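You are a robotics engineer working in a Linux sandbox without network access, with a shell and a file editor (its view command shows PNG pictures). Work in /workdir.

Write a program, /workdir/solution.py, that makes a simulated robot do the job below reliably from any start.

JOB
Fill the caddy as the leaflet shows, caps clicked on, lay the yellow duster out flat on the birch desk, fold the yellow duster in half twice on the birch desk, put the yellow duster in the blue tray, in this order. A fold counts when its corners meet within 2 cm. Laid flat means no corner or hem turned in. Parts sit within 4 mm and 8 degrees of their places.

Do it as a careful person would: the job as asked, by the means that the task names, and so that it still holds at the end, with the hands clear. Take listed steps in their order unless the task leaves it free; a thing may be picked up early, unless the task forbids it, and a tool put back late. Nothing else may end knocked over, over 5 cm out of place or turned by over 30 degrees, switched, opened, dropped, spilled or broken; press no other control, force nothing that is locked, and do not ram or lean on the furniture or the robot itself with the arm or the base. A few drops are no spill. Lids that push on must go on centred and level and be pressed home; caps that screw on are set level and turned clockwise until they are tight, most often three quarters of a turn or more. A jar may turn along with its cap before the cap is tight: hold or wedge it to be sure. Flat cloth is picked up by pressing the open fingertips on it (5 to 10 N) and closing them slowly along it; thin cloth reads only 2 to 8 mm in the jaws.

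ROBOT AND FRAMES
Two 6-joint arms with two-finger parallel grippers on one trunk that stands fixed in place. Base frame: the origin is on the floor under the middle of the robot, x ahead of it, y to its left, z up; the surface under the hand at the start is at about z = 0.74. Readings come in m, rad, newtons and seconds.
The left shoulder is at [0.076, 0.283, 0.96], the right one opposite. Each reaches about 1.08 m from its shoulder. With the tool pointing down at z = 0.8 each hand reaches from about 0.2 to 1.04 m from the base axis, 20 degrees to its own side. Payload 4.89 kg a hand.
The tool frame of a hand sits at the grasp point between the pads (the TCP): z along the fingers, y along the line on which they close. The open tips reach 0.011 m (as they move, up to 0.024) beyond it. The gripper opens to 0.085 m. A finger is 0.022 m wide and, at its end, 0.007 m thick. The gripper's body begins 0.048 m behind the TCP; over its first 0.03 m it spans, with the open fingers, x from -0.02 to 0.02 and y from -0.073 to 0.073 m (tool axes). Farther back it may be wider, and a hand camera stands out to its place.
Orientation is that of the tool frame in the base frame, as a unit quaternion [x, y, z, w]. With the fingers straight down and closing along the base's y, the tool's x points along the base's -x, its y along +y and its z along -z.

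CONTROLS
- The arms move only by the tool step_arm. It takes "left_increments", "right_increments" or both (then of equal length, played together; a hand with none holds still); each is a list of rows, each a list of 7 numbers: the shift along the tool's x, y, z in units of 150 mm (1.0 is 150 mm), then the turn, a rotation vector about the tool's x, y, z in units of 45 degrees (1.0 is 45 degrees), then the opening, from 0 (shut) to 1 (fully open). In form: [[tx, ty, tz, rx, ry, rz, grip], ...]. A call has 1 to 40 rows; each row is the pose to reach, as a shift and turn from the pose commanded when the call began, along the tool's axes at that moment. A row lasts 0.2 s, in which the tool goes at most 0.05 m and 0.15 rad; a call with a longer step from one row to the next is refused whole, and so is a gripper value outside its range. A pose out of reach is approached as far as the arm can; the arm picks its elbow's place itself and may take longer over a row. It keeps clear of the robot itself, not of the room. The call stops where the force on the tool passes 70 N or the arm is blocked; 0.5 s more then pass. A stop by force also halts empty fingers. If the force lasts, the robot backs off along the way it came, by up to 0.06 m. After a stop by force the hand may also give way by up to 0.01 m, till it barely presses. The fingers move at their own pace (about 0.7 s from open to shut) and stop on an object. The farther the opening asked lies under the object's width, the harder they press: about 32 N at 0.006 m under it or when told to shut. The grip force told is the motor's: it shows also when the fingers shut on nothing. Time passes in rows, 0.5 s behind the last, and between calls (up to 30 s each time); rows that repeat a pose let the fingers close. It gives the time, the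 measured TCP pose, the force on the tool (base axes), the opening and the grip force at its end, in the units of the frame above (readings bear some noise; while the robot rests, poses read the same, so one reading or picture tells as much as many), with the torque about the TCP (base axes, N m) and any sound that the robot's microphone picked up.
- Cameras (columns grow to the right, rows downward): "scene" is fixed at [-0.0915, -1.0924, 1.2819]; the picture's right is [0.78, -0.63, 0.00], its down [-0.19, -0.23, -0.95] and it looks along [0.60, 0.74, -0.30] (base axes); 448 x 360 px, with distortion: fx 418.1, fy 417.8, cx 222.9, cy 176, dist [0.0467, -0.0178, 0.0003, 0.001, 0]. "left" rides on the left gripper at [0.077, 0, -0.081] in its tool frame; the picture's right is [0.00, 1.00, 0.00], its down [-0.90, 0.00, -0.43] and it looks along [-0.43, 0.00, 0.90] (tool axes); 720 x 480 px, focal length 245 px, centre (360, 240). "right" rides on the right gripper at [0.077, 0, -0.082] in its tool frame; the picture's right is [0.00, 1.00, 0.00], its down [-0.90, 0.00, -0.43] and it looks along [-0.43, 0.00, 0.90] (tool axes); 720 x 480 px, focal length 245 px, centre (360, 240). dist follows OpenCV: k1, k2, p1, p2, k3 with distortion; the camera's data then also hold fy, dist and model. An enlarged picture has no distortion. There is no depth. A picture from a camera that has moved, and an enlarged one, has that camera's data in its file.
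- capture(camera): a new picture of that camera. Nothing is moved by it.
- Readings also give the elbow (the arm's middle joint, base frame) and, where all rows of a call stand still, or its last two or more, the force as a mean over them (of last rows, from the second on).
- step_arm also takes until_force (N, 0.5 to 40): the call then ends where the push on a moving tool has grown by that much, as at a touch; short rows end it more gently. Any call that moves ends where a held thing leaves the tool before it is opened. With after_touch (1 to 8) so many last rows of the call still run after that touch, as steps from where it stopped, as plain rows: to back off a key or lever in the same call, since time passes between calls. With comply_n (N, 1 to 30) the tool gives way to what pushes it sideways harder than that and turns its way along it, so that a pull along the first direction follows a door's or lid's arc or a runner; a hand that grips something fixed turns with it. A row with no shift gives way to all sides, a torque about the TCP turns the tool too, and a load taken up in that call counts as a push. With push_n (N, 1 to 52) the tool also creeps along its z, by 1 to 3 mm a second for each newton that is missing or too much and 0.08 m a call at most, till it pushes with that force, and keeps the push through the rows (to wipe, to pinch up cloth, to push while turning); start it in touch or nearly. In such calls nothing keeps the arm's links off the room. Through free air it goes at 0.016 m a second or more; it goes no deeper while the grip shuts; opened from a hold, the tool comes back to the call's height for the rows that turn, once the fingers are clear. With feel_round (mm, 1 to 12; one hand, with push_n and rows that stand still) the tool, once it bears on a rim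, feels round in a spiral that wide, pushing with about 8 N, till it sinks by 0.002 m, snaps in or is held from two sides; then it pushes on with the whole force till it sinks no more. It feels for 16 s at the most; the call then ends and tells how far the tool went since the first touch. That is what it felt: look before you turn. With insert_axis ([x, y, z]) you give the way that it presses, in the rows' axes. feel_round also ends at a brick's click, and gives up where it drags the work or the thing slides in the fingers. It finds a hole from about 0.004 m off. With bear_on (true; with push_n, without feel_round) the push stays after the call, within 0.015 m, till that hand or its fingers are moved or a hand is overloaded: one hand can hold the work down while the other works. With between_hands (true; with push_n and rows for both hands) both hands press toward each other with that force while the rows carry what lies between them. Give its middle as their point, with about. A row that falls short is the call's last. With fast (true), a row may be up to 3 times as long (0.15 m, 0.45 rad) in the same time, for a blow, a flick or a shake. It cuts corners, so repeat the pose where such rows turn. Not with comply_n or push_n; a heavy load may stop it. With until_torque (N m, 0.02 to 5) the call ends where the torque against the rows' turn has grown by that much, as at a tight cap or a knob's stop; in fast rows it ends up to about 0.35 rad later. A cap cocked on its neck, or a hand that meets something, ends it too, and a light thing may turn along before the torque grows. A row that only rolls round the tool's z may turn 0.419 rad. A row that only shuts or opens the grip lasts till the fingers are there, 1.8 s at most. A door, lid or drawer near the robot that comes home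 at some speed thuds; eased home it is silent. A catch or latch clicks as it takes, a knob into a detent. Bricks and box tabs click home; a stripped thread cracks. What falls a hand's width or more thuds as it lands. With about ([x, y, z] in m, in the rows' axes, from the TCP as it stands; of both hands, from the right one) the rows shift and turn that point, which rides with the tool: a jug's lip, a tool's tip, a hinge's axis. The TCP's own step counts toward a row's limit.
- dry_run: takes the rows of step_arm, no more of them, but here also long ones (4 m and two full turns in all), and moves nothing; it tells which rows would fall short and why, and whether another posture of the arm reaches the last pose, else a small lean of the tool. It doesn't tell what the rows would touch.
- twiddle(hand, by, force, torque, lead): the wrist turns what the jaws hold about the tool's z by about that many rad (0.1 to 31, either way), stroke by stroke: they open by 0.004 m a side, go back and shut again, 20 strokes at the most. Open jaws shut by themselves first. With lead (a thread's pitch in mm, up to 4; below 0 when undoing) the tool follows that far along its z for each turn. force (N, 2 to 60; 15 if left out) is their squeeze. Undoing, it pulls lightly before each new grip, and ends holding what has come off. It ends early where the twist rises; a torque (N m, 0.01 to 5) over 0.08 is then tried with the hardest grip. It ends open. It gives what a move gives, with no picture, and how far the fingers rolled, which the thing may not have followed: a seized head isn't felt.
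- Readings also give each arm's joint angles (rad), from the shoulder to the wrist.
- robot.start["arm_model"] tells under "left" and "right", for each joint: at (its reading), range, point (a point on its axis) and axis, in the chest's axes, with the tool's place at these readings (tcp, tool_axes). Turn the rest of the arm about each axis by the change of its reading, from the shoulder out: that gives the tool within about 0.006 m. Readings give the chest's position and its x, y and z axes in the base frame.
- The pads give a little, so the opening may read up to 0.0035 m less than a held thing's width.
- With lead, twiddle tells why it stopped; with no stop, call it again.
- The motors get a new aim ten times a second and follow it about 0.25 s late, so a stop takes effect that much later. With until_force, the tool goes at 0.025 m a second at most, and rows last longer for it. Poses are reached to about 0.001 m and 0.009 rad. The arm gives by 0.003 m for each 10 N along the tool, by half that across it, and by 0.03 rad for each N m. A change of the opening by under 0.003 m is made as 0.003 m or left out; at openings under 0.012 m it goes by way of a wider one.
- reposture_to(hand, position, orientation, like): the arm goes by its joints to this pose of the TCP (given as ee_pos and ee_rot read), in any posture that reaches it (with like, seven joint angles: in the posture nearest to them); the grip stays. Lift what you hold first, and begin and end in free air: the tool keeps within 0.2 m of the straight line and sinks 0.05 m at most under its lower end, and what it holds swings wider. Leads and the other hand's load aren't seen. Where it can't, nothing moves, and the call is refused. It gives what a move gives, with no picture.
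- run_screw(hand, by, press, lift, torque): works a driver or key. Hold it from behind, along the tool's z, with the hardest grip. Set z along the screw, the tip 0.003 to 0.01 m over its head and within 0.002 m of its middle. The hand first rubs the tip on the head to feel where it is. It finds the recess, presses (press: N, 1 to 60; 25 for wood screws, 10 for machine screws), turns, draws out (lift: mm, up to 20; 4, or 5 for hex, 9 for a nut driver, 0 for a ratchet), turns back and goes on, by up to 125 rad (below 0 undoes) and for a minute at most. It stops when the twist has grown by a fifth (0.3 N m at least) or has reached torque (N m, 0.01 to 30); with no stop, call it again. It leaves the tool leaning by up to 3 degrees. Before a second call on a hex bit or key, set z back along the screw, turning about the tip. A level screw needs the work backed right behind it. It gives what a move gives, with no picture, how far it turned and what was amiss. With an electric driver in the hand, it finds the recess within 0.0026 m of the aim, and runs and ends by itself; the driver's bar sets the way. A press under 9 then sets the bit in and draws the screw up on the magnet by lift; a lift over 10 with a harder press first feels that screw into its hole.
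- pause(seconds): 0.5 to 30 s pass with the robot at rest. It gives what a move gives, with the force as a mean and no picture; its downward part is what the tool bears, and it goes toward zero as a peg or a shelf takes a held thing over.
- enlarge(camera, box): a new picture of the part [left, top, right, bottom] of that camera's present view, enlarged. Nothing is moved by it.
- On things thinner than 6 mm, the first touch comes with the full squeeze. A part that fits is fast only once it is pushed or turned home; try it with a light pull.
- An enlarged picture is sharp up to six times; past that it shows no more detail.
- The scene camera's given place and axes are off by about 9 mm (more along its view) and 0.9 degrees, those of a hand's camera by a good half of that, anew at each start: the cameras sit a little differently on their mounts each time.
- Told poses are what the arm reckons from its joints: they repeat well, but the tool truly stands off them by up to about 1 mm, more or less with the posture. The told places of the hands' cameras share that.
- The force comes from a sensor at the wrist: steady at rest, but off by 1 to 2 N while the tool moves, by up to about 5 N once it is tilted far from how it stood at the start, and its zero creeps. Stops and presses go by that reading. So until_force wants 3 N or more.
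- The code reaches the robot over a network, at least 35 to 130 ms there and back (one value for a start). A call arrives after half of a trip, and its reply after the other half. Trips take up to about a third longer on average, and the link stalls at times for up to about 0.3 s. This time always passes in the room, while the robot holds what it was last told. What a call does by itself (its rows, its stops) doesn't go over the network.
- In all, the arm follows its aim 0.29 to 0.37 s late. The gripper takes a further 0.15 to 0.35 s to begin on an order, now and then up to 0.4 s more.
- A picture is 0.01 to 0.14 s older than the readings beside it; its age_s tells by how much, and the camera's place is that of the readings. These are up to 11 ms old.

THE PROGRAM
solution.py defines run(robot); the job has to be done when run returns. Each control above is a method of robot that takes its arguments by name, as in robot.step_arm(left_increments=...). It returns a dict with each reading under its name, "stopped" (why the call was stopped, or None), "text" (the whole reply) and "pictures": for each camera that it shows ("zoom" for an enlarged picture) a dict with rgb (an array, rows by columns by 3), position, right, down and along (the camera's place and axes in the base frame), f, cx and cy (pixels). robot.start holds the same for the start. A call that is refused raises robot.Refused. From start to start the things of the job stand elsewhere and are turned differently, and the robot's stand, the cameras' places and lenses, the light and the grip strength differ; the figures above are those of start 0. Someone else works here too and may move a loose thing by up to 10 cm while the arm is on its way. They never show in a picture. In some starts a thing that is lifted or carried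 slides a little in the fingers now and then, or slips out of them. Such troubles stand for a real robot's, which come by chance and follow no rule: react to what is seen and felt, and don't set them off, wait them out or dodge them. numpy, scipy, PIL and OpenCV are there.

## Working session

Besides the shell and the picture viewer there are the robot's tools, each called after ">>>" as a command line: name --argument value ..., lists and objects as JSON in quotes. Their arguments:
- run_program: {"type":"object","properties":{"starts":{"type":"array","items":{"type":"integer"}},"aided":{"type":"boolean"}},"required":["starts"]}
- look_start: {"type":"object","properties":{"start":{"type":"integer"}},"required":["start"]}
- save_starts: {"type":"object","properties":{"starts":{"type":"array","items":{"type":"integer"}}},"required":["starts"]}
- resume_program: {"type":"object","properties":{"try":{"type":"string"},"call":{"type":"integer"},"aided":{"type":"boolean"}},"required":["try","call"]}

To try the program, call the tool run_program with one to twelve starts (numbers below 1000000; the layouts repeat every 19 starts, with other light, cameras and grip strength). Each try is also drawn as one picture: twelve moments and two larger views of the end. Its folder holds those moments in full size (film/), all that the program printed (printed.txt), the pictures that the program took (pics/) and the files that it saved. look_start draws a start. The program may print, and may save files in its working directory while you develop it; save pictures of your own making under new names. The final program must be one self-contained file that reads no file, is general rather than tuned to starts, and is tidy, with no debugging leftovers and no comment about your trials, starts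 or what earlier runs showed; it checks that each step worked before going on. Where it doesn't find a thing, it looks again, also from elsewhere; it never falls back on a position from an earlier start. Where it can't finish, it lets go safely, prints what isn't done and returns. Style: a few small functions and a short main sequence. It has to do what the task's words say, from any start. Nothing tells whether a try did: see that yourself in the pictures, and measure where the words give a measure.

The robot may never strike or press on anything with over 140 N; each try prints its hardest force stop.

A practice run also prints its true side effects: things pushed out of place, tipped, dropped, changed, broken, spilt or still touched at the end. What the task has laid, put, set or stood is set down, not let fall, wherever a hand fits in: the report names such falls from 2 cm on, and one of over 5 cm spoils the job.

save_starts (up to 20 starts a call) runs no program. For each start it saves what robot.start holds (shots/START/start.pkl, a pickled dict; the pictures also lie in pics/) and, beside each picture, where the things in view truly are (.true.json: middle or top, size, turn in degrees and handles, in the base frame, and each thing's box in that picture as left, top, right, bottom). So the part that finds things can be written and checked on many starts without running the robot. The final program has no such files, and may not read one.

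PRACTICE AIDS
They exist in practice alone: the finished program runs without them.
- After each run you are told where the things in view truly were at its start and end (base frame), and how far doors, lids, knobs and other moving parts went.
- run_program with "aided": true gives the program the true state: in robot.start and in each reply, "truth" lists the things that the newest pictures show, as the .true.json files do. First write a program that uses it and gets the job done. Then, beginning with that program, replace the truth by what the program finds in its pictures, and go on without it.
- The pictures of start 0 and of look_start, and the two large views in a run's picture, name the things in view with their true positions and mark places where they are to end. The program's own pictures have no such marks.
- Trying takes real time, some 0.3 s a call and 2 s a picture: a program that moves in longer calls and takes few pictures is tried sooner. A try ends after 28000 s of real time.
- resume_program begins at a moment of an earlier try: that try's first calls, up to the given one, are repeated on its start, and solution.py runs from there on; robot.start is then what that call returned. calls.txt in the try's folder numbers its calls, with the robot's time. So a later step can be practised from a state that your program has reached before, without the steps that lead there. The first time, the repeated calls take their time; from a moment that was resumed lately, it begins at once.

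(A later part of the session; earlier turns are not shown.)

View /workdir/view/m.png

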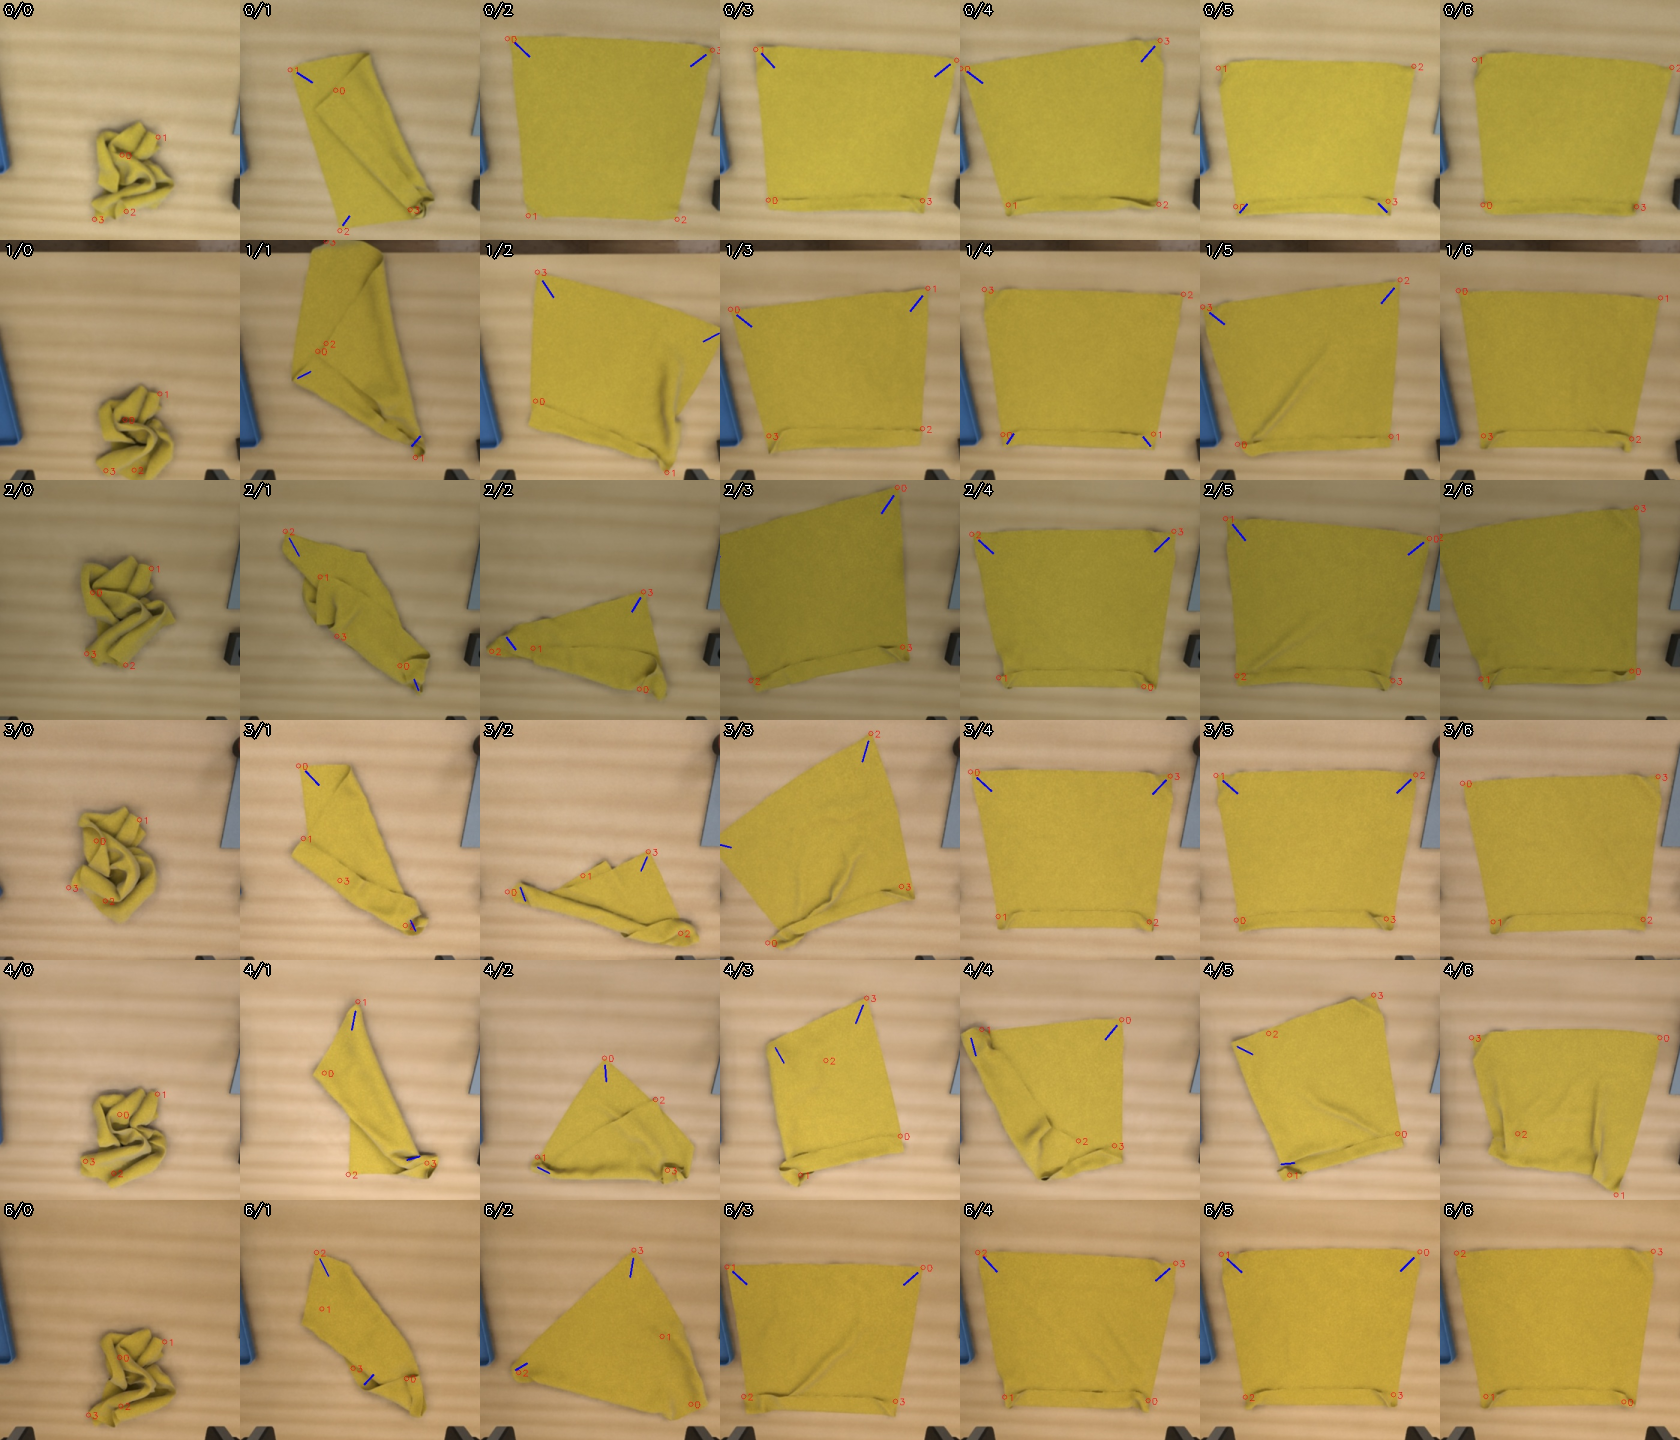

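```bash
cd /workdir && ls src tools runs | head -80 && wc -l src/*.py && cat tools/build.sh && cat src/a_head.py src/dev.py src/b_view.py
```

```text
runs:
002_start2
003_start2
004_start1
004_start2
004_start3
004_start4
005_start0
005_start1
005_start15
005_start16
005_start17
005_start18
005_start2
005_start3
005_start5
005_start6
005_start8
005_start9
006_start6
007_start6
008_start6
009_start0
009_start1
009_start10
009_start12
009_start16
009_start17
009_start2
009_start3
009_start4
009_start6
009_start7
009_start8

src:
a_head.py
b_view.py
c_models.py
cloth0.py
clothx.py
core.py
d_arms.py
dev.py
e1.py
e2.py
e3.py
e4.py
e_survey.py
g_cloth.py
lib0.py
x1.py

tools:
build.sh
common.py
fitcaddy.py
fitparts.py
looks.py
mont.py
mounts.pkl
t_find.py
t_plan.py
truth.py
vis.py
   38 src/a_head.py
   76 src/b_view.py
  275 src/c_models.py
   21 src/cloth0.py
   29 src/clothx.py
   71 src/core.py
  101 src/d_arms.py
   27 src/dev.py
   31 src/e1.py
   44 src/e2.py
   73 src/e3.py
   13 src/e4.py
   49 src/e_survey.py
  240 src/g_cloth.py
   61 src/lib0.py
   11 src/x1.py
 1160 total
#!/bin/bash
# usage: build.sh main.py
cd /workdir/src; cat a_head.py dev.py b_view.py c_models.py d_arms.py e_survey.py $(ls f_*.py g_*.py h_*.py 2>/dev/null) $1 > ../solution.py; python3 -m py_compile ../solution.py; python3 -m pyflakes ../solution.py 2>/dev/null
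"""Fill the cleaning caddy, then lay the duster flat, fold it twice and put it in the tray."""
from dataclasses import dataclass

import cv2
import numpy as np
from scipy import ndimage
from scipy.optimize import least_squares
from scipy.spatial.transform import Rotation

DESK = 0.74
UP = np.array([0.0, 0.0, 1.0])
RANDOM = np.random.default_rng(0)


class Trouble(Exception):
    """A step that could not be done."""


def norm(v):
    return np.linalg.norm(v, axis=-1)


def unit(v):
    return v / (norm(v)[..., None] + 1e-12)


def heading(v):
    return np.arctan2(v[1], v[0])


def towards(angle):
    return np.array([np.cos(angle), np.sin(angle), 0.0])


def wrap(angle):
    return (angle + np.pi) % (2 * np.pi) - np.pi


import time, pickle, builtins
LOG = open('log.txt', 'w'); TRUTH = []; T0 = time.time(); CALLS = [0]
def log(*a): builtins.print(' '.join(map(str, a)).replace('np.float64', '').replace('np.float32', ''), file=LOG, flush=True)
def r3(v, k=3): return np.round(np.asarray(v, float), k).tolist()
def note(arms, hand, n, q, m):
    r = arms.now; TRUTH[:] = r.get('truth', TRUTH)
    extra = [l[:160] for l in r['text'].split('\n') if not l.startswith(('t:', 'left_', 'right_', 'chest', 'left joints', 'right joints'))]
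    log(f"  #{CALLS[0]} t={r['t']} re={time.time()-T0:.0f} {hand[0]} n={n} aim={r3(q)} d={r3((m-q)[:3]*1000,1)} F={r[hand+'_contact_force']} op={r[hand+'_opening']} gf={r[hand+'_grasp_force']}", extra or '')
def true(name):
    for t in TRUTH:
        if t['name'] == name and 'centre' in t: return t
class Counted:
    def __init__(s, robot): s.r = robot; s.start = robot.start; s.Refused = robot.Refused; TRUTH[:] = robot.start.get('truth', [])
    def __getattr__(s, k):
        def f(**kw):
            CALLS[0] += 1; return getattr(s.r, k)(**kw)
        return f
def snap(view, tag, marks=(), lines=()):
    im = np.clip(view.rgb[:, :, ::-1], 0, 255).astype(np.uint8).copy(); d = true('yellow duster')
    if d and 'own_corners' in d:
        for i, c in enumerate(d['own_corners']):
            u = view.project(np.array(c)).astype(int); cv2.circle(im, tuple(u), 4, (0, 0, 255), 1); cv2.putText(im, str(i), tuple(u + 6), 0, 0.5, (0, 0, 255), 1)
    for a, b in lines: cv2.line(im, tuple(view.project(a).astype(int)), tuple(view.project(b).astype(int)), (255, 0, 0), 2)
    for p in marks: cv2.circle(im, tuple(view.project(p).astype(int)), 0, (0, 255, 255), -1)
    cv2.imwrite(f'{tag}.jpg', im)


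# ---------------------------------------------------------------- pictures

class View:
    """A picture of the left hand's camera. Its mount error and the desk's colour are shared."""
    mount = np.zeros(6)
    birch = np.ones(3)

    def __init__(self, picture):
        self.rgb = cv2.GaussianBlur(picture["rgb"].astype(np.float32), (0, 0), 0.9)
        self.told_eye = np.array(picture["position"])
        self.told_axes = np.array([picture[k] for k in ("right", "down", "along")])
        self.f, self.centre = picture["f"], np.array([picture["cx"], picture["cy"]])
        self.masks = {}

    @property
    def eye(self):
        return self.told_eye + View.mount[:3] @ self.told_axes

    @property
    def axes(self):
        return Rotation.from_rotvec(View.mount[3:]).as_matrix().T @ self.told_axes

    def project(self, points):
        seen = (points - self.eye) @ self.axes.T
        return self.centre + self.f * seen[..., :2] / np.maximum(seen[..., 2:], 1e-3)

    def on_plane(self, pixels, z):
        rays = np.c_[(pixels - self.centre) / self.f, np.ones(len(pixels))] @ self.axes
        return self.eye + rays * ((z - self.eye[2]) / np.minimum(rays[:, 2], -1e-3))[:, None]

    def mask(self, colour):
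        if not self.masks:
            red, green, blue = np.log((self.rgb + 4) / (View.birch + 4)).transpose(2, 0, 1)
            for name, mask in colours(red - green, blue - green, green).items():
                self.masks[name] = cv2.morphologyEx(mask.astype(np.float32), cv2.MORPH_OPEN, np.ones((3, 3)))
        return self.masks[colour]

    def shows(self, colour, points):
        """1 where the points have this colour, 0 where they have another, 0.5 where they can't be seen."""
        mask, pixels = self.mask(colour), self.project(points)
        inside = ((pixels >= 0) & (pixels < mask.shape[::-1])).all(-1)
        column, row = np.moveaxis(np.where(inside[..., None], pixels, 0).astype(int), -1, 0)
        return np.where(inside, mask[row, column], 0.5)

    def explain(self, hull, colours):
        """Take a thing's pixels out of these colours' masks, so that nothing else is seen in them."""
        for colour in colours:
            cv2.fillConvexPoly(self.mask(colour), cv2.convexHull(self.project(hull).astype(np.int32)), 0.5)

    def edges(self, pixels, normals, reach):
        """The strongest edge near each pixel along its normal, and how clear it is (0 to 1)."""
        steps = np.linspace(-reach, reach, 41)
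        places = (pixels[:, None] + normals[:, None] * steps[:, None] - 0.5).astype(np.float32)
        strip = cv2.remap(self.rgb, places[..., 0], places[..., 1], cv2.INTER_LINEAR, borderValue=(np.nan,) * 3)
        slope = np.nan_to_num(norm(ndimage.gaussian_filter1d(strip, max(1, 20 / reach), axis=1, order=1))) * 20 / reach
        peak = (slope[:, 1:-1] >= slope[:, :-2]) & (slope[:, 1:-1] >= slope[:, 2:])
        best = (peak * (np.sqrt(slope) * np.exp(-(steps / reach) ** 2))[:, 1:-1]).argmax(1) + 1
        before, at, after = (slope[np.arange(len(best)), best + k] for k in (-1, 0, 1))
        between = np.clip(0.5 * (before - after) / np.minimum(before - 2 * at + after, -1e-6), -1, 1)
        return pixels + normals * (steps[best] + between * reach / 20)[:, None], np.clip(at / 4 - 0.25, 0, 1) * peak.any(1)


def colours(warm, cool, light):
    """Colour masks from log ratios to the desk: red to green, blue to green, and green itself."""
    return {
        "birch": (abs(warm) < 0.12) & (abs(cool) < 0.13) & (light > -0.6),
        "yellow": (-cool - 1.5 * warm > 0.24) & (abs(warm) < 0.25) & (cool < -0.2) & (light > -2.3),
        "red": warm > 0.42,
        "green": (warm < -0.27) & (cool < 0.08),
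        "blue": (warm < -0.33) & (cool > 0.42),
        "white": (warm > -0.21) & (warm < -0.05) & (cool > 0.05) & (cool < 0.28) & (light > -0.55),
        "brown": (warm > -0.04) & (warm < 0.16) & (abs(cool) < 0.14) & (light < -0.33),
        "dark": (warm > -0.23) & (warm < 0.05) & (cool > 0.1) & (cool < 0.36) & (light < -0.38),
    }
```

```bash
cd /workdir && cat src/c_models.py
```

```text
# ---------------------------------------------------------------- the things, and finding them

class Solid:
    """A round part. Its profile lists (height, radius, colour above) in mm from the foot up."""

    def __init__(self, name, key, profile):
        self.name, self.key = name, key
        self.heights, self.radii = np.array([ring[:2] for ring in profile]).T / 1000
        self.paints = [ring[2] for ring in profile]
        self.length = self.heights[-1]
        corners = np.vstack([(0, 0), np.c_[self.heights, self.radii], (self.length, 0)])
        patches = []
        for paint, low, high in zip([self.paints[0], *self.paints[:-1], self.paints[-2]], corners, corners[1:]):
            count = int(norm(high - low) / 0.007) + 1
            for height, radius in low + np.outer((np.arange(count) + 0.5) / count, high - low):
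                turns = np.linspace(0, 2 * np.pi, int(radius * 700) + 3, endpoint=False) + height * 99
                rise, flare = (high - low) * radius * 2 * np.pi / count / len(turns)
                patches += [(towards(a) * radius + UP * height, towards(a) * rise - UP * flare, paint) for a in turns]
        self.spots, self.facings, self.spot_paints = map(np.array, zip(*patches))

    def skin(self, feet, axes, grown=0.0):
        """For each place: points all over the surface, their outward area vectors and their colours."""
        side = unit(np.cross(axes, [0.9, 0.43, 0.07]))
        frames = np.stack([side, np.cross(axes, side), axes], 1)
        return feet[:, None] + (self.spots + unit(self.facings) * grown) @ frames, self.facings @ frames, self.spot_paints

    def radius(self, height):
        return np.interp(height, self.heights, self.radii, left=-1, right=-1)


@dataclass
class Part:
    solid: Solid
    foot: np.ndarray
    axis: np.ndarray

    @property
    def tilt(self):
        return np.arccos(np.clip(self.axis[2], -1, 1))

    @property
    def middle(self):
        return self.at(self.solid.length / 2)

    def at(self, height):
        return self.foot + np.multiply.outer(height, self.axis)

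    def nudged(self, change):
        """Shifted by change[:3] and turned about its middle by the rotation vector change[3:]."""
        axis = Rotation.from_rotvec(change[3:]).apply(self.axis)
        return Part(self.solid, self.middle + change[:3] - axis * self.solid.length / 2, axis)

    def hull(self, grown=0.0):
        return self.solid.skin(self.foot[None], self.axis[None], grown)[0][0]

    def holds(self, points):
        height = (points - self.foot) @ self.axis
        return norm(points - self.at(height)) < self.solid.radius(height) - 0.0003

    def outline(self, eye):
        """Points on its rims and flanks with their directions, in 3D."""
        solid, rise = self.solid, (eye - self.foot) @ self.axis
        front = unit(eye - self.at(rise))
        side, away = np.cross(self.axis, front), norm(eye - self.at(rise))
        spokes = lambda turn: np.outer(np.cos(turn), front) + np.outer(np.sin(turn), side)
        slopes = np.r_[1e3, np.diff(solid.radii) / np.diff(solid.heights), -1e3]
        grazing = lambda level, slope: (solid.radius(level) + slope * (rise - level)) / max(away, 1e-6)
        points, directions = [], []
        for k, (height, radius) in enumerate(zip(solid.heights, solid.radii)):
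            turn = np.linspace(0, 2 * np.pi, int(radius * 2000) + 4, endpoint=False)
            if solid.paints[k] == solid.paints[k - 1]:
                turn = turn[(np.cos(turn) > grazing(height, slopes[k])) != (np.cos(turn) > grazing(height, slopes[k + 1]))]
            points.append(self.at(height) + radius * spokes(turn))
            directions.append(spokes(turn + np.pi / 2))
            levels = np.arange(solid.heights[k - 1] + 0.001, height - 0.0005, 0.002)
            levels = levels[abs(grazing(levels, slopes[k])) < 1]
            for sign in (-1, 1):
                out = spokes(sign * np.arccos(grazing(levels, slopes[k])))
                points.append(self.at(levels) + solid.radius(levels)[:, None] * out)
                directions.append(self.axis + slopes[k] * out)
        return np.vstack(points), np.vstack(directions)


MISTER = Solid("mister bottle", "blue", [
    (0, 18, "white"), (36, 18.2, "blue"), (66, 18.2, "white"), (72, 18, "white"), (80, 11, "white"), (80.1, 10.5, "white"),
    (94, 10.5, "white"), (94.1, 6, "white"), (106, 6, None)])
TUBE = Solid("swab tube", "green", [
    (0, 13, "white"), (31, 13.2, "green"), (57, 13.2, "white"), (61, 13, "white"), (61.1, 12, "white"), (68, 12, "white"),
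    (68.1, 8.5, None), (81, 7.5, None)])
BRUSH = Solid("brush", "brown", [
    (0, 6.8, None), (24, 6.8, "brown"), (68, 6.8, None), (81, 6.8, "dark"), (103, 9, "dark"), (112, 7, None)])
BLOWER = Solid("air blower", "red", [
    (0, 15, "dark"), (28, 15, "red"), (38, 21, "red"), (55, 23.5, "red"), (72, 19.5, "red"), (86, 8, "dark"), (86.1, 6, "dark"),
    (118, 2, None)])
BLUE_CAP = Solid("mister cap", "blue", [(0, 13, "blue"), (28, 13, None)])
GREEN_CAP = Solid("tube cap", "green", [(0, 14.5, "green"), (22, 14.5, None)])
SOLIDS = MISTER, TUBE, BRUSH, BLOWER, BLUE_CAP, GREEN_CAP

CADDY_HALF, CADDY_TOP = np.array([0.098, 0.0298]), DESK + 0.034
ON_DESK = (0.02, 0.02, 0, 0, 0, 0.2)
HOLES = {MISTER: (-0.066, 0.020), TUBE: (-0.014, 0.015), BRUSH: (0.026, 0.00825), BLOWER: (0.070, 0.017)}


@dataclass
class Caddy:
    middle: np.ndarray
    yaw: float

    def at(self, along, across=0.0):
        return self.middle + np.multiply.outer(along, towards(self.yaw)) + np.multiply.outer(across, towards(self.yaw + np.pi / 2))

    def nudged(self, change):
        return Caddy(self.middle + change[:3], self.yaw + change[5])

    def hull(self, grown=0.0):
        top = self.at((CADDY_HALF[0] + grown) * np.array([1, 1, -1, -1]), (CADDY_HALF[1] + grown) * np.array([1, -1, 1, -1]))
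        return np.vstack([top, top - UP * (CADDY_TOP - DESK)])

    def holds(self, points):
        offset = (points - self.middle) @ np.array([towards(self.yaw), towards(self.yaw + np.pi / 2)]).T
        return (abs(offset) < CADDY_HALF).all(-1) & (points[..., 2] < self.middle[2] - 0.0005)

    def outline(self, eye):
        long, short, turn = np.linspace(-0.95, 0.95, 30), np.linspace(-0.85, 0.85, 12), np.linspace(0, 6.02, 24)
        lines = [lambda t, s=s: self.at((long + t) * CADDY_HALF[0], s * CADDY_HALF[1]) for s in (-1, 1)]
        lines += [lambda t, s=s: self.at(s * CADDY_HALF[0], (short + t) * CADDY_HALF[1]) for s in (-1, 1)]
        lines += [lambda t, x=x, r=r: self.at(x + r * np.cos(turn + t), r * np.sin(turn + t)) for x, r in HOLES.values()]
        points, further = (np.vstack([line(t) for line in lines]) for t in (0, 0.01))
        return points, unit(further - points)


def sighted(thing, view, others, reach):
    """The thing's unhidden outline points, each with the edge found for it in the view."""
    points, directions = thing.outline(view.eye)
    rays = points[:, None] + unit(view.eye - points)[:, None] * np.geomspace(0.001, 0.12, 32)[:, None]
    pixels = view.project(points)
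    clear = ~np.any([o.holds(rays).any(1) for o in (thing, *others)], axis=0)
    clear &= ((pixels > 0) & (pixels < view.rgb.shape[1::-1])).all(1)
    if not clear.any():
        return None
    points, pixels = points[clear], pixels[clear]
    normals = unit(view.project(points + directions[clear] * 1e-4) - pixels) @ [[0, 1], [-1, 0]]
    span = max(reach * view.f / ((points.mean(0) - view.eye) @ view.axes[2]), 2.5)
    found, clarity = view.edges(pixels, normals, span)
    return view, points, found, normals * 4 / span, clarity


def refine(thing, views, others=(), slack=(0.01,) * 3 + (0.2,) * 3, reaches=(4, 4, 3, 2, 1.5, 1)):
    """Fit the thing's outline to the edges in the views. Gives it with the share of the outline that was met."""
    slack, so_far = np.array(slack), np.zeros(6)
    for reach in np.array(reaches) / 1000:
        sights = [s for view in views if (s := sighted(thing, view, others, reach))]
        if not sights:
            return thing, 0.0
        pivot = thing.middle

        def misfit(step):
            shift, turn = (step * slack)[:3], Rotation.from_rotvec((step * slack)[3:])
            gaps = [((view.project(pivot + shift + turn.apply(points - pivot)) - found) * normals).sum(1) * clarity
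                    for view, points, found, normals, clarity in sights]
            return np.concatenate(gaps + [so_far + step])

        step = least_squares(misfit, np.zeros(6), loss="cauchy", max_nfev=8).x
        clarity = np.concatenate([sight[4] for sight in sights])
        met = clarity * (abs(misfit(step)[:-6]) < 1.5 * clarity)
        thing, so_far = thing.nudged(step * slack), so_far + step
    return thing, met.mean()


def climb(score, guesses, spread):
    """The best of the guesses after some rounds of keeping the good ones and scattering about them."""
    for shrink in (1, 1, 0.7, 0.5, 0.35, 0.2):
        best = guesses[np.argsort(-score(guesses))[:25]]
        guesses = np.vstack([best, np.repeat(best, 24, 0) + RANDOM.normal(size=(600, len(spread))) * spread * shrink])
    scores = score(guesses)
    return guesses[scores.argmax()], scores.max()


def coloured_spots(views, colour, low, high):
    """Places within the left hand's reach that pixels of this colour may lie at."""
    spots = []
    for view in views:
        pixels = np.argwhere(view.mask(colour)[::2, ::2] == 1)[:, ::-1] * 2.0
        spots.append(view.on_plane(pixels, RANDOM.uniform(low, high, len(pixels))))
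    spots = np.vstack(spots)
    spots = spots[(spots[:, 0] > 0.35) & (spots[:, 0] < 0.93) & (spots[:, 1] > 0.05) & (spots[:, 1] < 0.8)]
    return RANDOM.choice(spots, 2500) if len(spots) else None


def find_caddy(view, slack, others=()):
    """Search a view for the caddy. Its holes tell its ends apart."""
    inner = np.array([(x, y) for x in np.linspace(-0.094, 0.094, 12) for y in (-0.026, 0, 0.026)])
    outer = np.array([(x, y) for x in np.linspace(-0.09, 0.09, 8) for y in (-0.036, 0.036)] + [(-0.104, 0), (0.104, 0)] * 3)

    def score(guesses):
        cos, sin = np.cos(guesses[:, 2:]), np.sin(guesses[:, 2:])
        grid = lambda p: np.dstack([guesses[:, :1] + cos * p[:, 0] - sin * p[:, 1], guesses[:, 1:2] + sin * p[:, 0] + cos * p[:, 1],
                                    np.full((len(guesses), len(p)), CADDY_TOP)])
        return ((view.shows("dark", grid(inner)) - view.shows("birch", grid(inner))).mean(1)
                + view.shows("birch", grid(outer)).mean(1))

    spots = coloured_spots([view], "dark", CADDY_TOP, CADDY_TOP)
    if spots is None:
        return None
    guess, _ = climb(score, np.c_[spots[:, :2], RANDOM.uniform(0, np.pi, len(spots))], np.array([0.006, 0.006, 0.08]))
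    fits = [refine(Caddy(np.r_[guess[:2], CADDY_TOP], yaw), [view], others, slack, (12, 10, 8, 6, 4, 3, 2, 1.2))
            for yaw in (guess[2], guess[2] - np.pi)]
    log('caddy', [round(f[1], 2) for f in fits])  # dev
    caddy, met = max(fits, key=lambda fit: fit[1])
    return caddy if met > 0.6 else None


def calibrate(views):
    """Find the camera's mount error from several views of the caddy. Gives the caddy, or None if they disagree."""
    found = [(view, caddy) for view in views if (caddy := find_caddy(view, (0.02, 0.02, 0.02, 0, 0, 0.2)))]
    if len(found) < 3:
        return None
    seen, first = [(view, view.project(caddy.hull()[:4])) for view, caddy in found], found[0][1]

    def misfit(guess):
        View.mount, points = guess[:6], Caddy(np.r_[guess[6:8], CADDY_TOP], guess[8]).hull()[:4]
        gaps = [(view.project(points) - pixels).ravel() / view.f / 0.001 for view, pixels in seen]
        return np.concatenate(gaps + [guess[:6] / (0.005, 0.005, 0.008, 0.008, 0.008, 0.008)])

    guess = least_squares(misfit, np.r_[View.mount, first.middle[:2], first.yaw], loss="soft_l1", x_scale=0.01).x
    log('calibrate', len(found), np.round(guess * 1e3, 1), np.round(np.percentile(abs(misfit(guess)), [50, 90, 100]), 2))  # dev
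    if np.percentile(abs(misfit(guess)), 90) > 3:
        View.mount = np.zeros(6)
        return None
    return Caddy(np.r_[guess[6:8], CADDY_TOP], guess[8])


def likeness(solid, feet, axes, views):
    """For each place, from -1 to 1: how far the solid's seen surface has the right colours, and its surroundings others."""
    points, facings, paints = solid.skin(feet, axes)
    total, seen = 0, 0
    for view in views:
        areas = np.maximum(facings @ unit(view.eye - feet)[..., None], 0)[..., 0]
        side = unit(np.cross(axes, view.eye - feet))[:, None]
        for paint in sorted({*paints} - {None}):
            here = paints == paint
            area, levels = areas[:, here] * (2 if paint == solid.key else 1), np.unique(solid.spots[here, 2].round(2))
            spine, reach = feet[:, None] + axes[:, None] * levels[:, None], side * (solid.radii.max() + 0.005)
            spill = np.mean([view.shows(paint, spine + k * reach) for k in (-1, 1)], axis=(0, 2))
            total += (area * (2 * view.shows(paint, points[:, here]) - 1 - spill[:, None])).sum(1)
            seen += area.sum(1)
    return total / seen


def find_part(solid, views, others):
    """Search the views for a part that rests on the desk or the board in any attitude, and fit it."""
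    key = solid.paints.index(solid.key)
    key_level = solid.heights[key:key + 2].mean()

    def placed(guesses):
        axes = Rotation.from_rotvec(np.c_[guesses[:, 2:], np.zeros(len(guesses))]).apply(UP)
        depth = (solid.radii * norm(axes[:, :2])[:, None] - (solid.heights - key_level) * axes[:, 2:]).max(1)
        return np.c_[guesses[:, :2], DESK + 0.003 + depth] - axes * key_level, axes

    spots = coloured_spots(views, solid.key, DESK + 0.01, DESK + 0.01 + key_level)
    if spots is None:
        return None
    fits = []
    for most in (0.0, 0.5, 1.7):
        guesses = np.c_[spots[:, :2], RANDOM.uniform(-most, most, (len(spots), 2))]
        spread = np.array([0.004, 0.004, 0.1 * most, 0.1 * most])
        guess, rating = climb(lambda g: likeness(solid, *placed(g), views), guesses, spread)
        (foot,), (axis,) = placed(guess[None])
        part, met = refine(Part(solid, foot, axis), views, others)
        fits.append((met + likeness(solid, part.foot[None], part.axis[None], views)[0], part, met, rating))
    rating, part = max(fits, key=lambda fit: fit[0])[:2]
    log('find', solid.name, [(round(f[0], 2), round(f[2], 2), round(f[3], 2), round(np.degrees(f[1].tilt))) for f in fits])  # dev
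    return part if rating > 0.6 else None
```

```bash
cd /workdir && cat src/d_arms.py src/e_survey.py src/x1.py
```

```text
# ---------------------------------------------------------------- the arms

JAW = 0.085
X, Y, Z, YAW, GAP = 0, 1, 2, 5, 6
SIDES = {"left": 1, "right": -1}
FINGERS_DOWN = Rotation.from_quat([0, 1, 0, 0])


def pose(place, yaw=0.0, gap=JAW, lean=(0.0, 0.0)):
    """A hand's place, lean (a level rotation vector), yaw and opening. At yaw 0 the camera is on the robot's side."""
    return np.r_[place[:3], lean[:2], yaw, gap].astype(float)


def but(old, shift=(0, 0, 0), z=None, gap=None):
    new = old + np.r_[shift, np.zeros(4)]
    new[Z], new[GAP] = new[Z] if z is None else z, new[GAP] if gap is None else gap
    return new


def attitude(hand_pose):
    return Rotation.from_rotvec(np.r_[hand_pose[3:5], 0]) * Rotation.from_rotvec(UP * hand_pose[YAW]) * FINGERS_DOWN


def pose_of(place, turn, gap):
    down = turn.apply(UP)
    lean = unit(np.cross(-UP, down)) * np.arccos(np.clip(-down[2], -1, 1))
    return pose(place, (Rotation.from_rotvec(-lean) * turn * FINGERS_DOWN.inv()).as_rotvec()[2], gap, lean)


def reaches(hand, hand_pose):
    """Whether the wrist stays within the arm's length and the last joint within its range."""
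    wrist = hand_pose[:3] - 0.242 * attitude(hand_pose).apply(UP) - (0.06, 0.42 * SIDES[hand], 0.96)
    out = np.sqrt(max(norm(wrist[:2]) ** 2 - 0.127 ** 2, 0))
    swing = heading(wrist) + SIDES[hand] * np.arctan2(0.127, out)
    return np.hypot(out, wrist[2] + 0.1) < 0.9 and np.hypot(out - 0.1, wrist[2] + 0.1) < 0.795 and abs(hand_pose[YAW] - swing) < 2.95


class Arms:
    """Moves the hands along poses given in the base frame."""

    def __init__(self, robot):
        self.robot, self.now = robot, robot.start
        if 'left_ee_pos' not in self.now: self.now = robot.pause(seconds=0.5)  # dev
        self.aim = {hand: self.read(hand) for hand in SIDES}

    def read(self, hand):
        return pose_of(self.now[hand + "_ee_pos"], Rotation.from_quat(self.now[hand + "_ee_rot"]), self.now[hand + "_opening"])

    def force(self, hand):
        return np.array(self.now[hand + "_contact_force"])

    def paths(self, ways, step):
        """The ways of the hands, cut into steps that a row allows."""
        ways = {hand: np.vstack([self.aim[hand], way]) for hand, way in ways.items()}
        legs = np.array([np.diff(way, axis=0) for way in ways.values()])
        counts = np.maximum(norm(legs[..., :3]) / step, (norm(legs[..., 3:5]) + abs(legs[..., YAW])) / 0.145).max(0).astype(int) + 1
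        marks = np.concatenate([k + np.arange(1, count + 1) / count for k, count in enumerate(counts)])
        return {hand: np.c_[np.transpose([np.interp(marks, np.arange(len(way)), column) for column in way.T[:GAP]]),
                            way[np.ceil(marks - 1e-9).astype(int), GAP]] for hand, way in ways.items()}

    def rows(self, paths):
        rows = {}
        for hand, path in paths.items():
            start, back = self.aim[hand][:3], attitude(self.aim[hand]).inv()
            rows[hand + "_increments"] = [np.r_[back.apply(p[:3] - start) / 0.15, (back * attitude(p)).as_rotvec() / (np.pi / 4),
                                                np.clip(p[GAP] / JAW, 0, 1)].tolist() for p in path]
        return rows

    def move(self, step=0.045, **options):
        """Follow the poses listed for `left` and `right`. False where the move was stopped or fell short."""
        paths = self.paths({hand: options.pop(hand) for hand in SIDES if hand in options}, step)
        while left_over := min(map(len, paths.values())):
            turned = np.max([norm(p[:, 3:5] - self.aim[h][3:5]) + abs(p[:, YAW] - self.aim[h][YAW]) for h, p in paths.items()], axis=0)
            count = min(40, left_over, np.r_[turned > 2.9, True].argmax())
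            self.now = self.robot.step_arm(**self.rows({hand: path[:count] for hand, path in paths.items()}), **options)
            arrived = not self.now["stopped"]
            for hand, path in paths.items():
                wanted, reached = path[count - 1], self.read(hand)
                off = norm(wanted[:3] - reached[:3]) > 0.008 or (attitude(wanted).inv() * attitude(reached)).magnitude() > 0.06
                note(self, hand, count, wanted, reached)  # dev
                self.aim[hand] = but(reached, gap=wanted[GAP]) if off or self.now["stopped"] or "push_n" in options else wanted
                arrived = arrived and ("push_n" in options or not off)
            if not arrived:
                return False
            paths = {hand: path[count:] for hand, path in paths.items()}
        return True

    def look(self, box=None):
        reply = self.robot.enlarge(camera="left", box=[int(v) for v in box]) if box else self.robot.capture(camera="left")
        TRUTH[:] = reply.get('truth', TRUTH)  # dev
        return View(reply["pictures"]["zoom" if box else "left"])

    def look_at(self, point, size):
        """An enlarged picture that shows `size` metres round the point."""
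        x, y, z = attitude(self.aim["left"]).inv().apply(point - self.aim["left"][:3]) - (0.077, 0, -0.081)
        depth = max(0.9 * z - 0.43 * x, 0.05)
        half = np.clip(245 * size / 2 / depth, 40, 240) * np.array([1.5, 1])
        middle = np.clip((360, 240) + 245 * np.array([y, -0.9 * x - 0.43 * z]) / depth, half, (720, 480) - half)
        return self.look([*(middle - half), *(middle + half)])


# ---------------------------------------------------------------- filling the caddy

WIDE = [150, 0, 570, 280]


def park(arms, y=-0.4):
    arms.move(right=[but(arms.aim["right"], z=max(arms.aim["right"][Z], 0.85)), pose((0.5, y, 1.05))])


def circle(arms, middle, turn=0.0):
    """Three views from high up, of the desk round `middle`."""
    views = []
    for yaw in (1.4 + turn, turn, turn - 1.4):
        place = np.r_[middle[:2], 1.11] - 0.05 * towards(yaw)
        arms.move(left=[but(arms.aim["left"], z=max(arms.aim["left"][Z], 0.95)), pose(place, yaw)])
        views.append(arms.look(WIDE))
    return views


def meet_caddy(arms):
    """Learn the desk's colour, find the caddy and, on it, how the camera sits on the hand."""
    for middle in ((0.62, 0.42), (0.62, 0.2), (0.6, 0.6), (0.66, 0.42)):
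        arms.move(left=[pose((*middle, 1.1))])
        view = arms.look(WIDE)
        View.birch = np.median(view.rgb[100:400, 30:450].reshape(-1, 3), axis=0)
        caddy = find_caddy(view, (0.02, 0.02, 0.02, 0, 0, 0.2))
        if caddy:
            views = []
            for z, yaw in ((1.04, 1.3), (0.92, 1.6), (0.92, 0.0), (0.92, -1.6), (1.04, -1.3)):
                arms.move(left=[pose((*caddy.middle[:2], z), yaw)] * 2)
                views.append(arms.look_at(caddy.middle, 0.21))
            if caddy := calibrate(views):
                return caddy
    raise Trouble("the caddy wasn't found")


def survey(arms, caddy, middle):
    views = circle(arms, middle)
    for view in views:
        view.explain(caddy.hull(0.008), ("dark", "brown"))
    parts = {}
    for solid in (BLOWER, MISTER, TUBE, BRUSH, BLUE_CAP, GREEN_CAP):
        if part := find_part(solid, views, [caddy, *parts.values()]):
            parts[solid] = part
            for view in views:
                view.explain(part.hull(0.002), {*solid.paints, "dark"} - {None})
    return parts


def run(robot):
    arms = Arms(Counted(robot)); park(arms)
    caddy = meet_caddy(arms); t = true('cleaning caddy')
    log('CADDY', r3(caddy.middle), round(np.degrees(caddy.yaw), 1), t and (t['centre'], t['yaw']))
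    parts = survey(arms, caddy, caddy.middle - (0.12, 0, 0))
    for solid, p in parts.items(): log('PART', solid.name, r3(p.middle, 4), round(np.degrees(p.tilt)))
    for solid in (MISTER, TUBE, BLUE_CAP, GREEN_CAP):
        if solid in parts and (solid in (BLUE_CAP, GREEN_CAP)):
            for yaw in (-0.8, 0.8):
                arms.move(left=[pose((*parts[solid].middle[:2], 0.9), yaw)] * 2); arms.look_at(parts[solid].middle, 0.13)
    lay_flat(arms, free_square(arms), 6)
```

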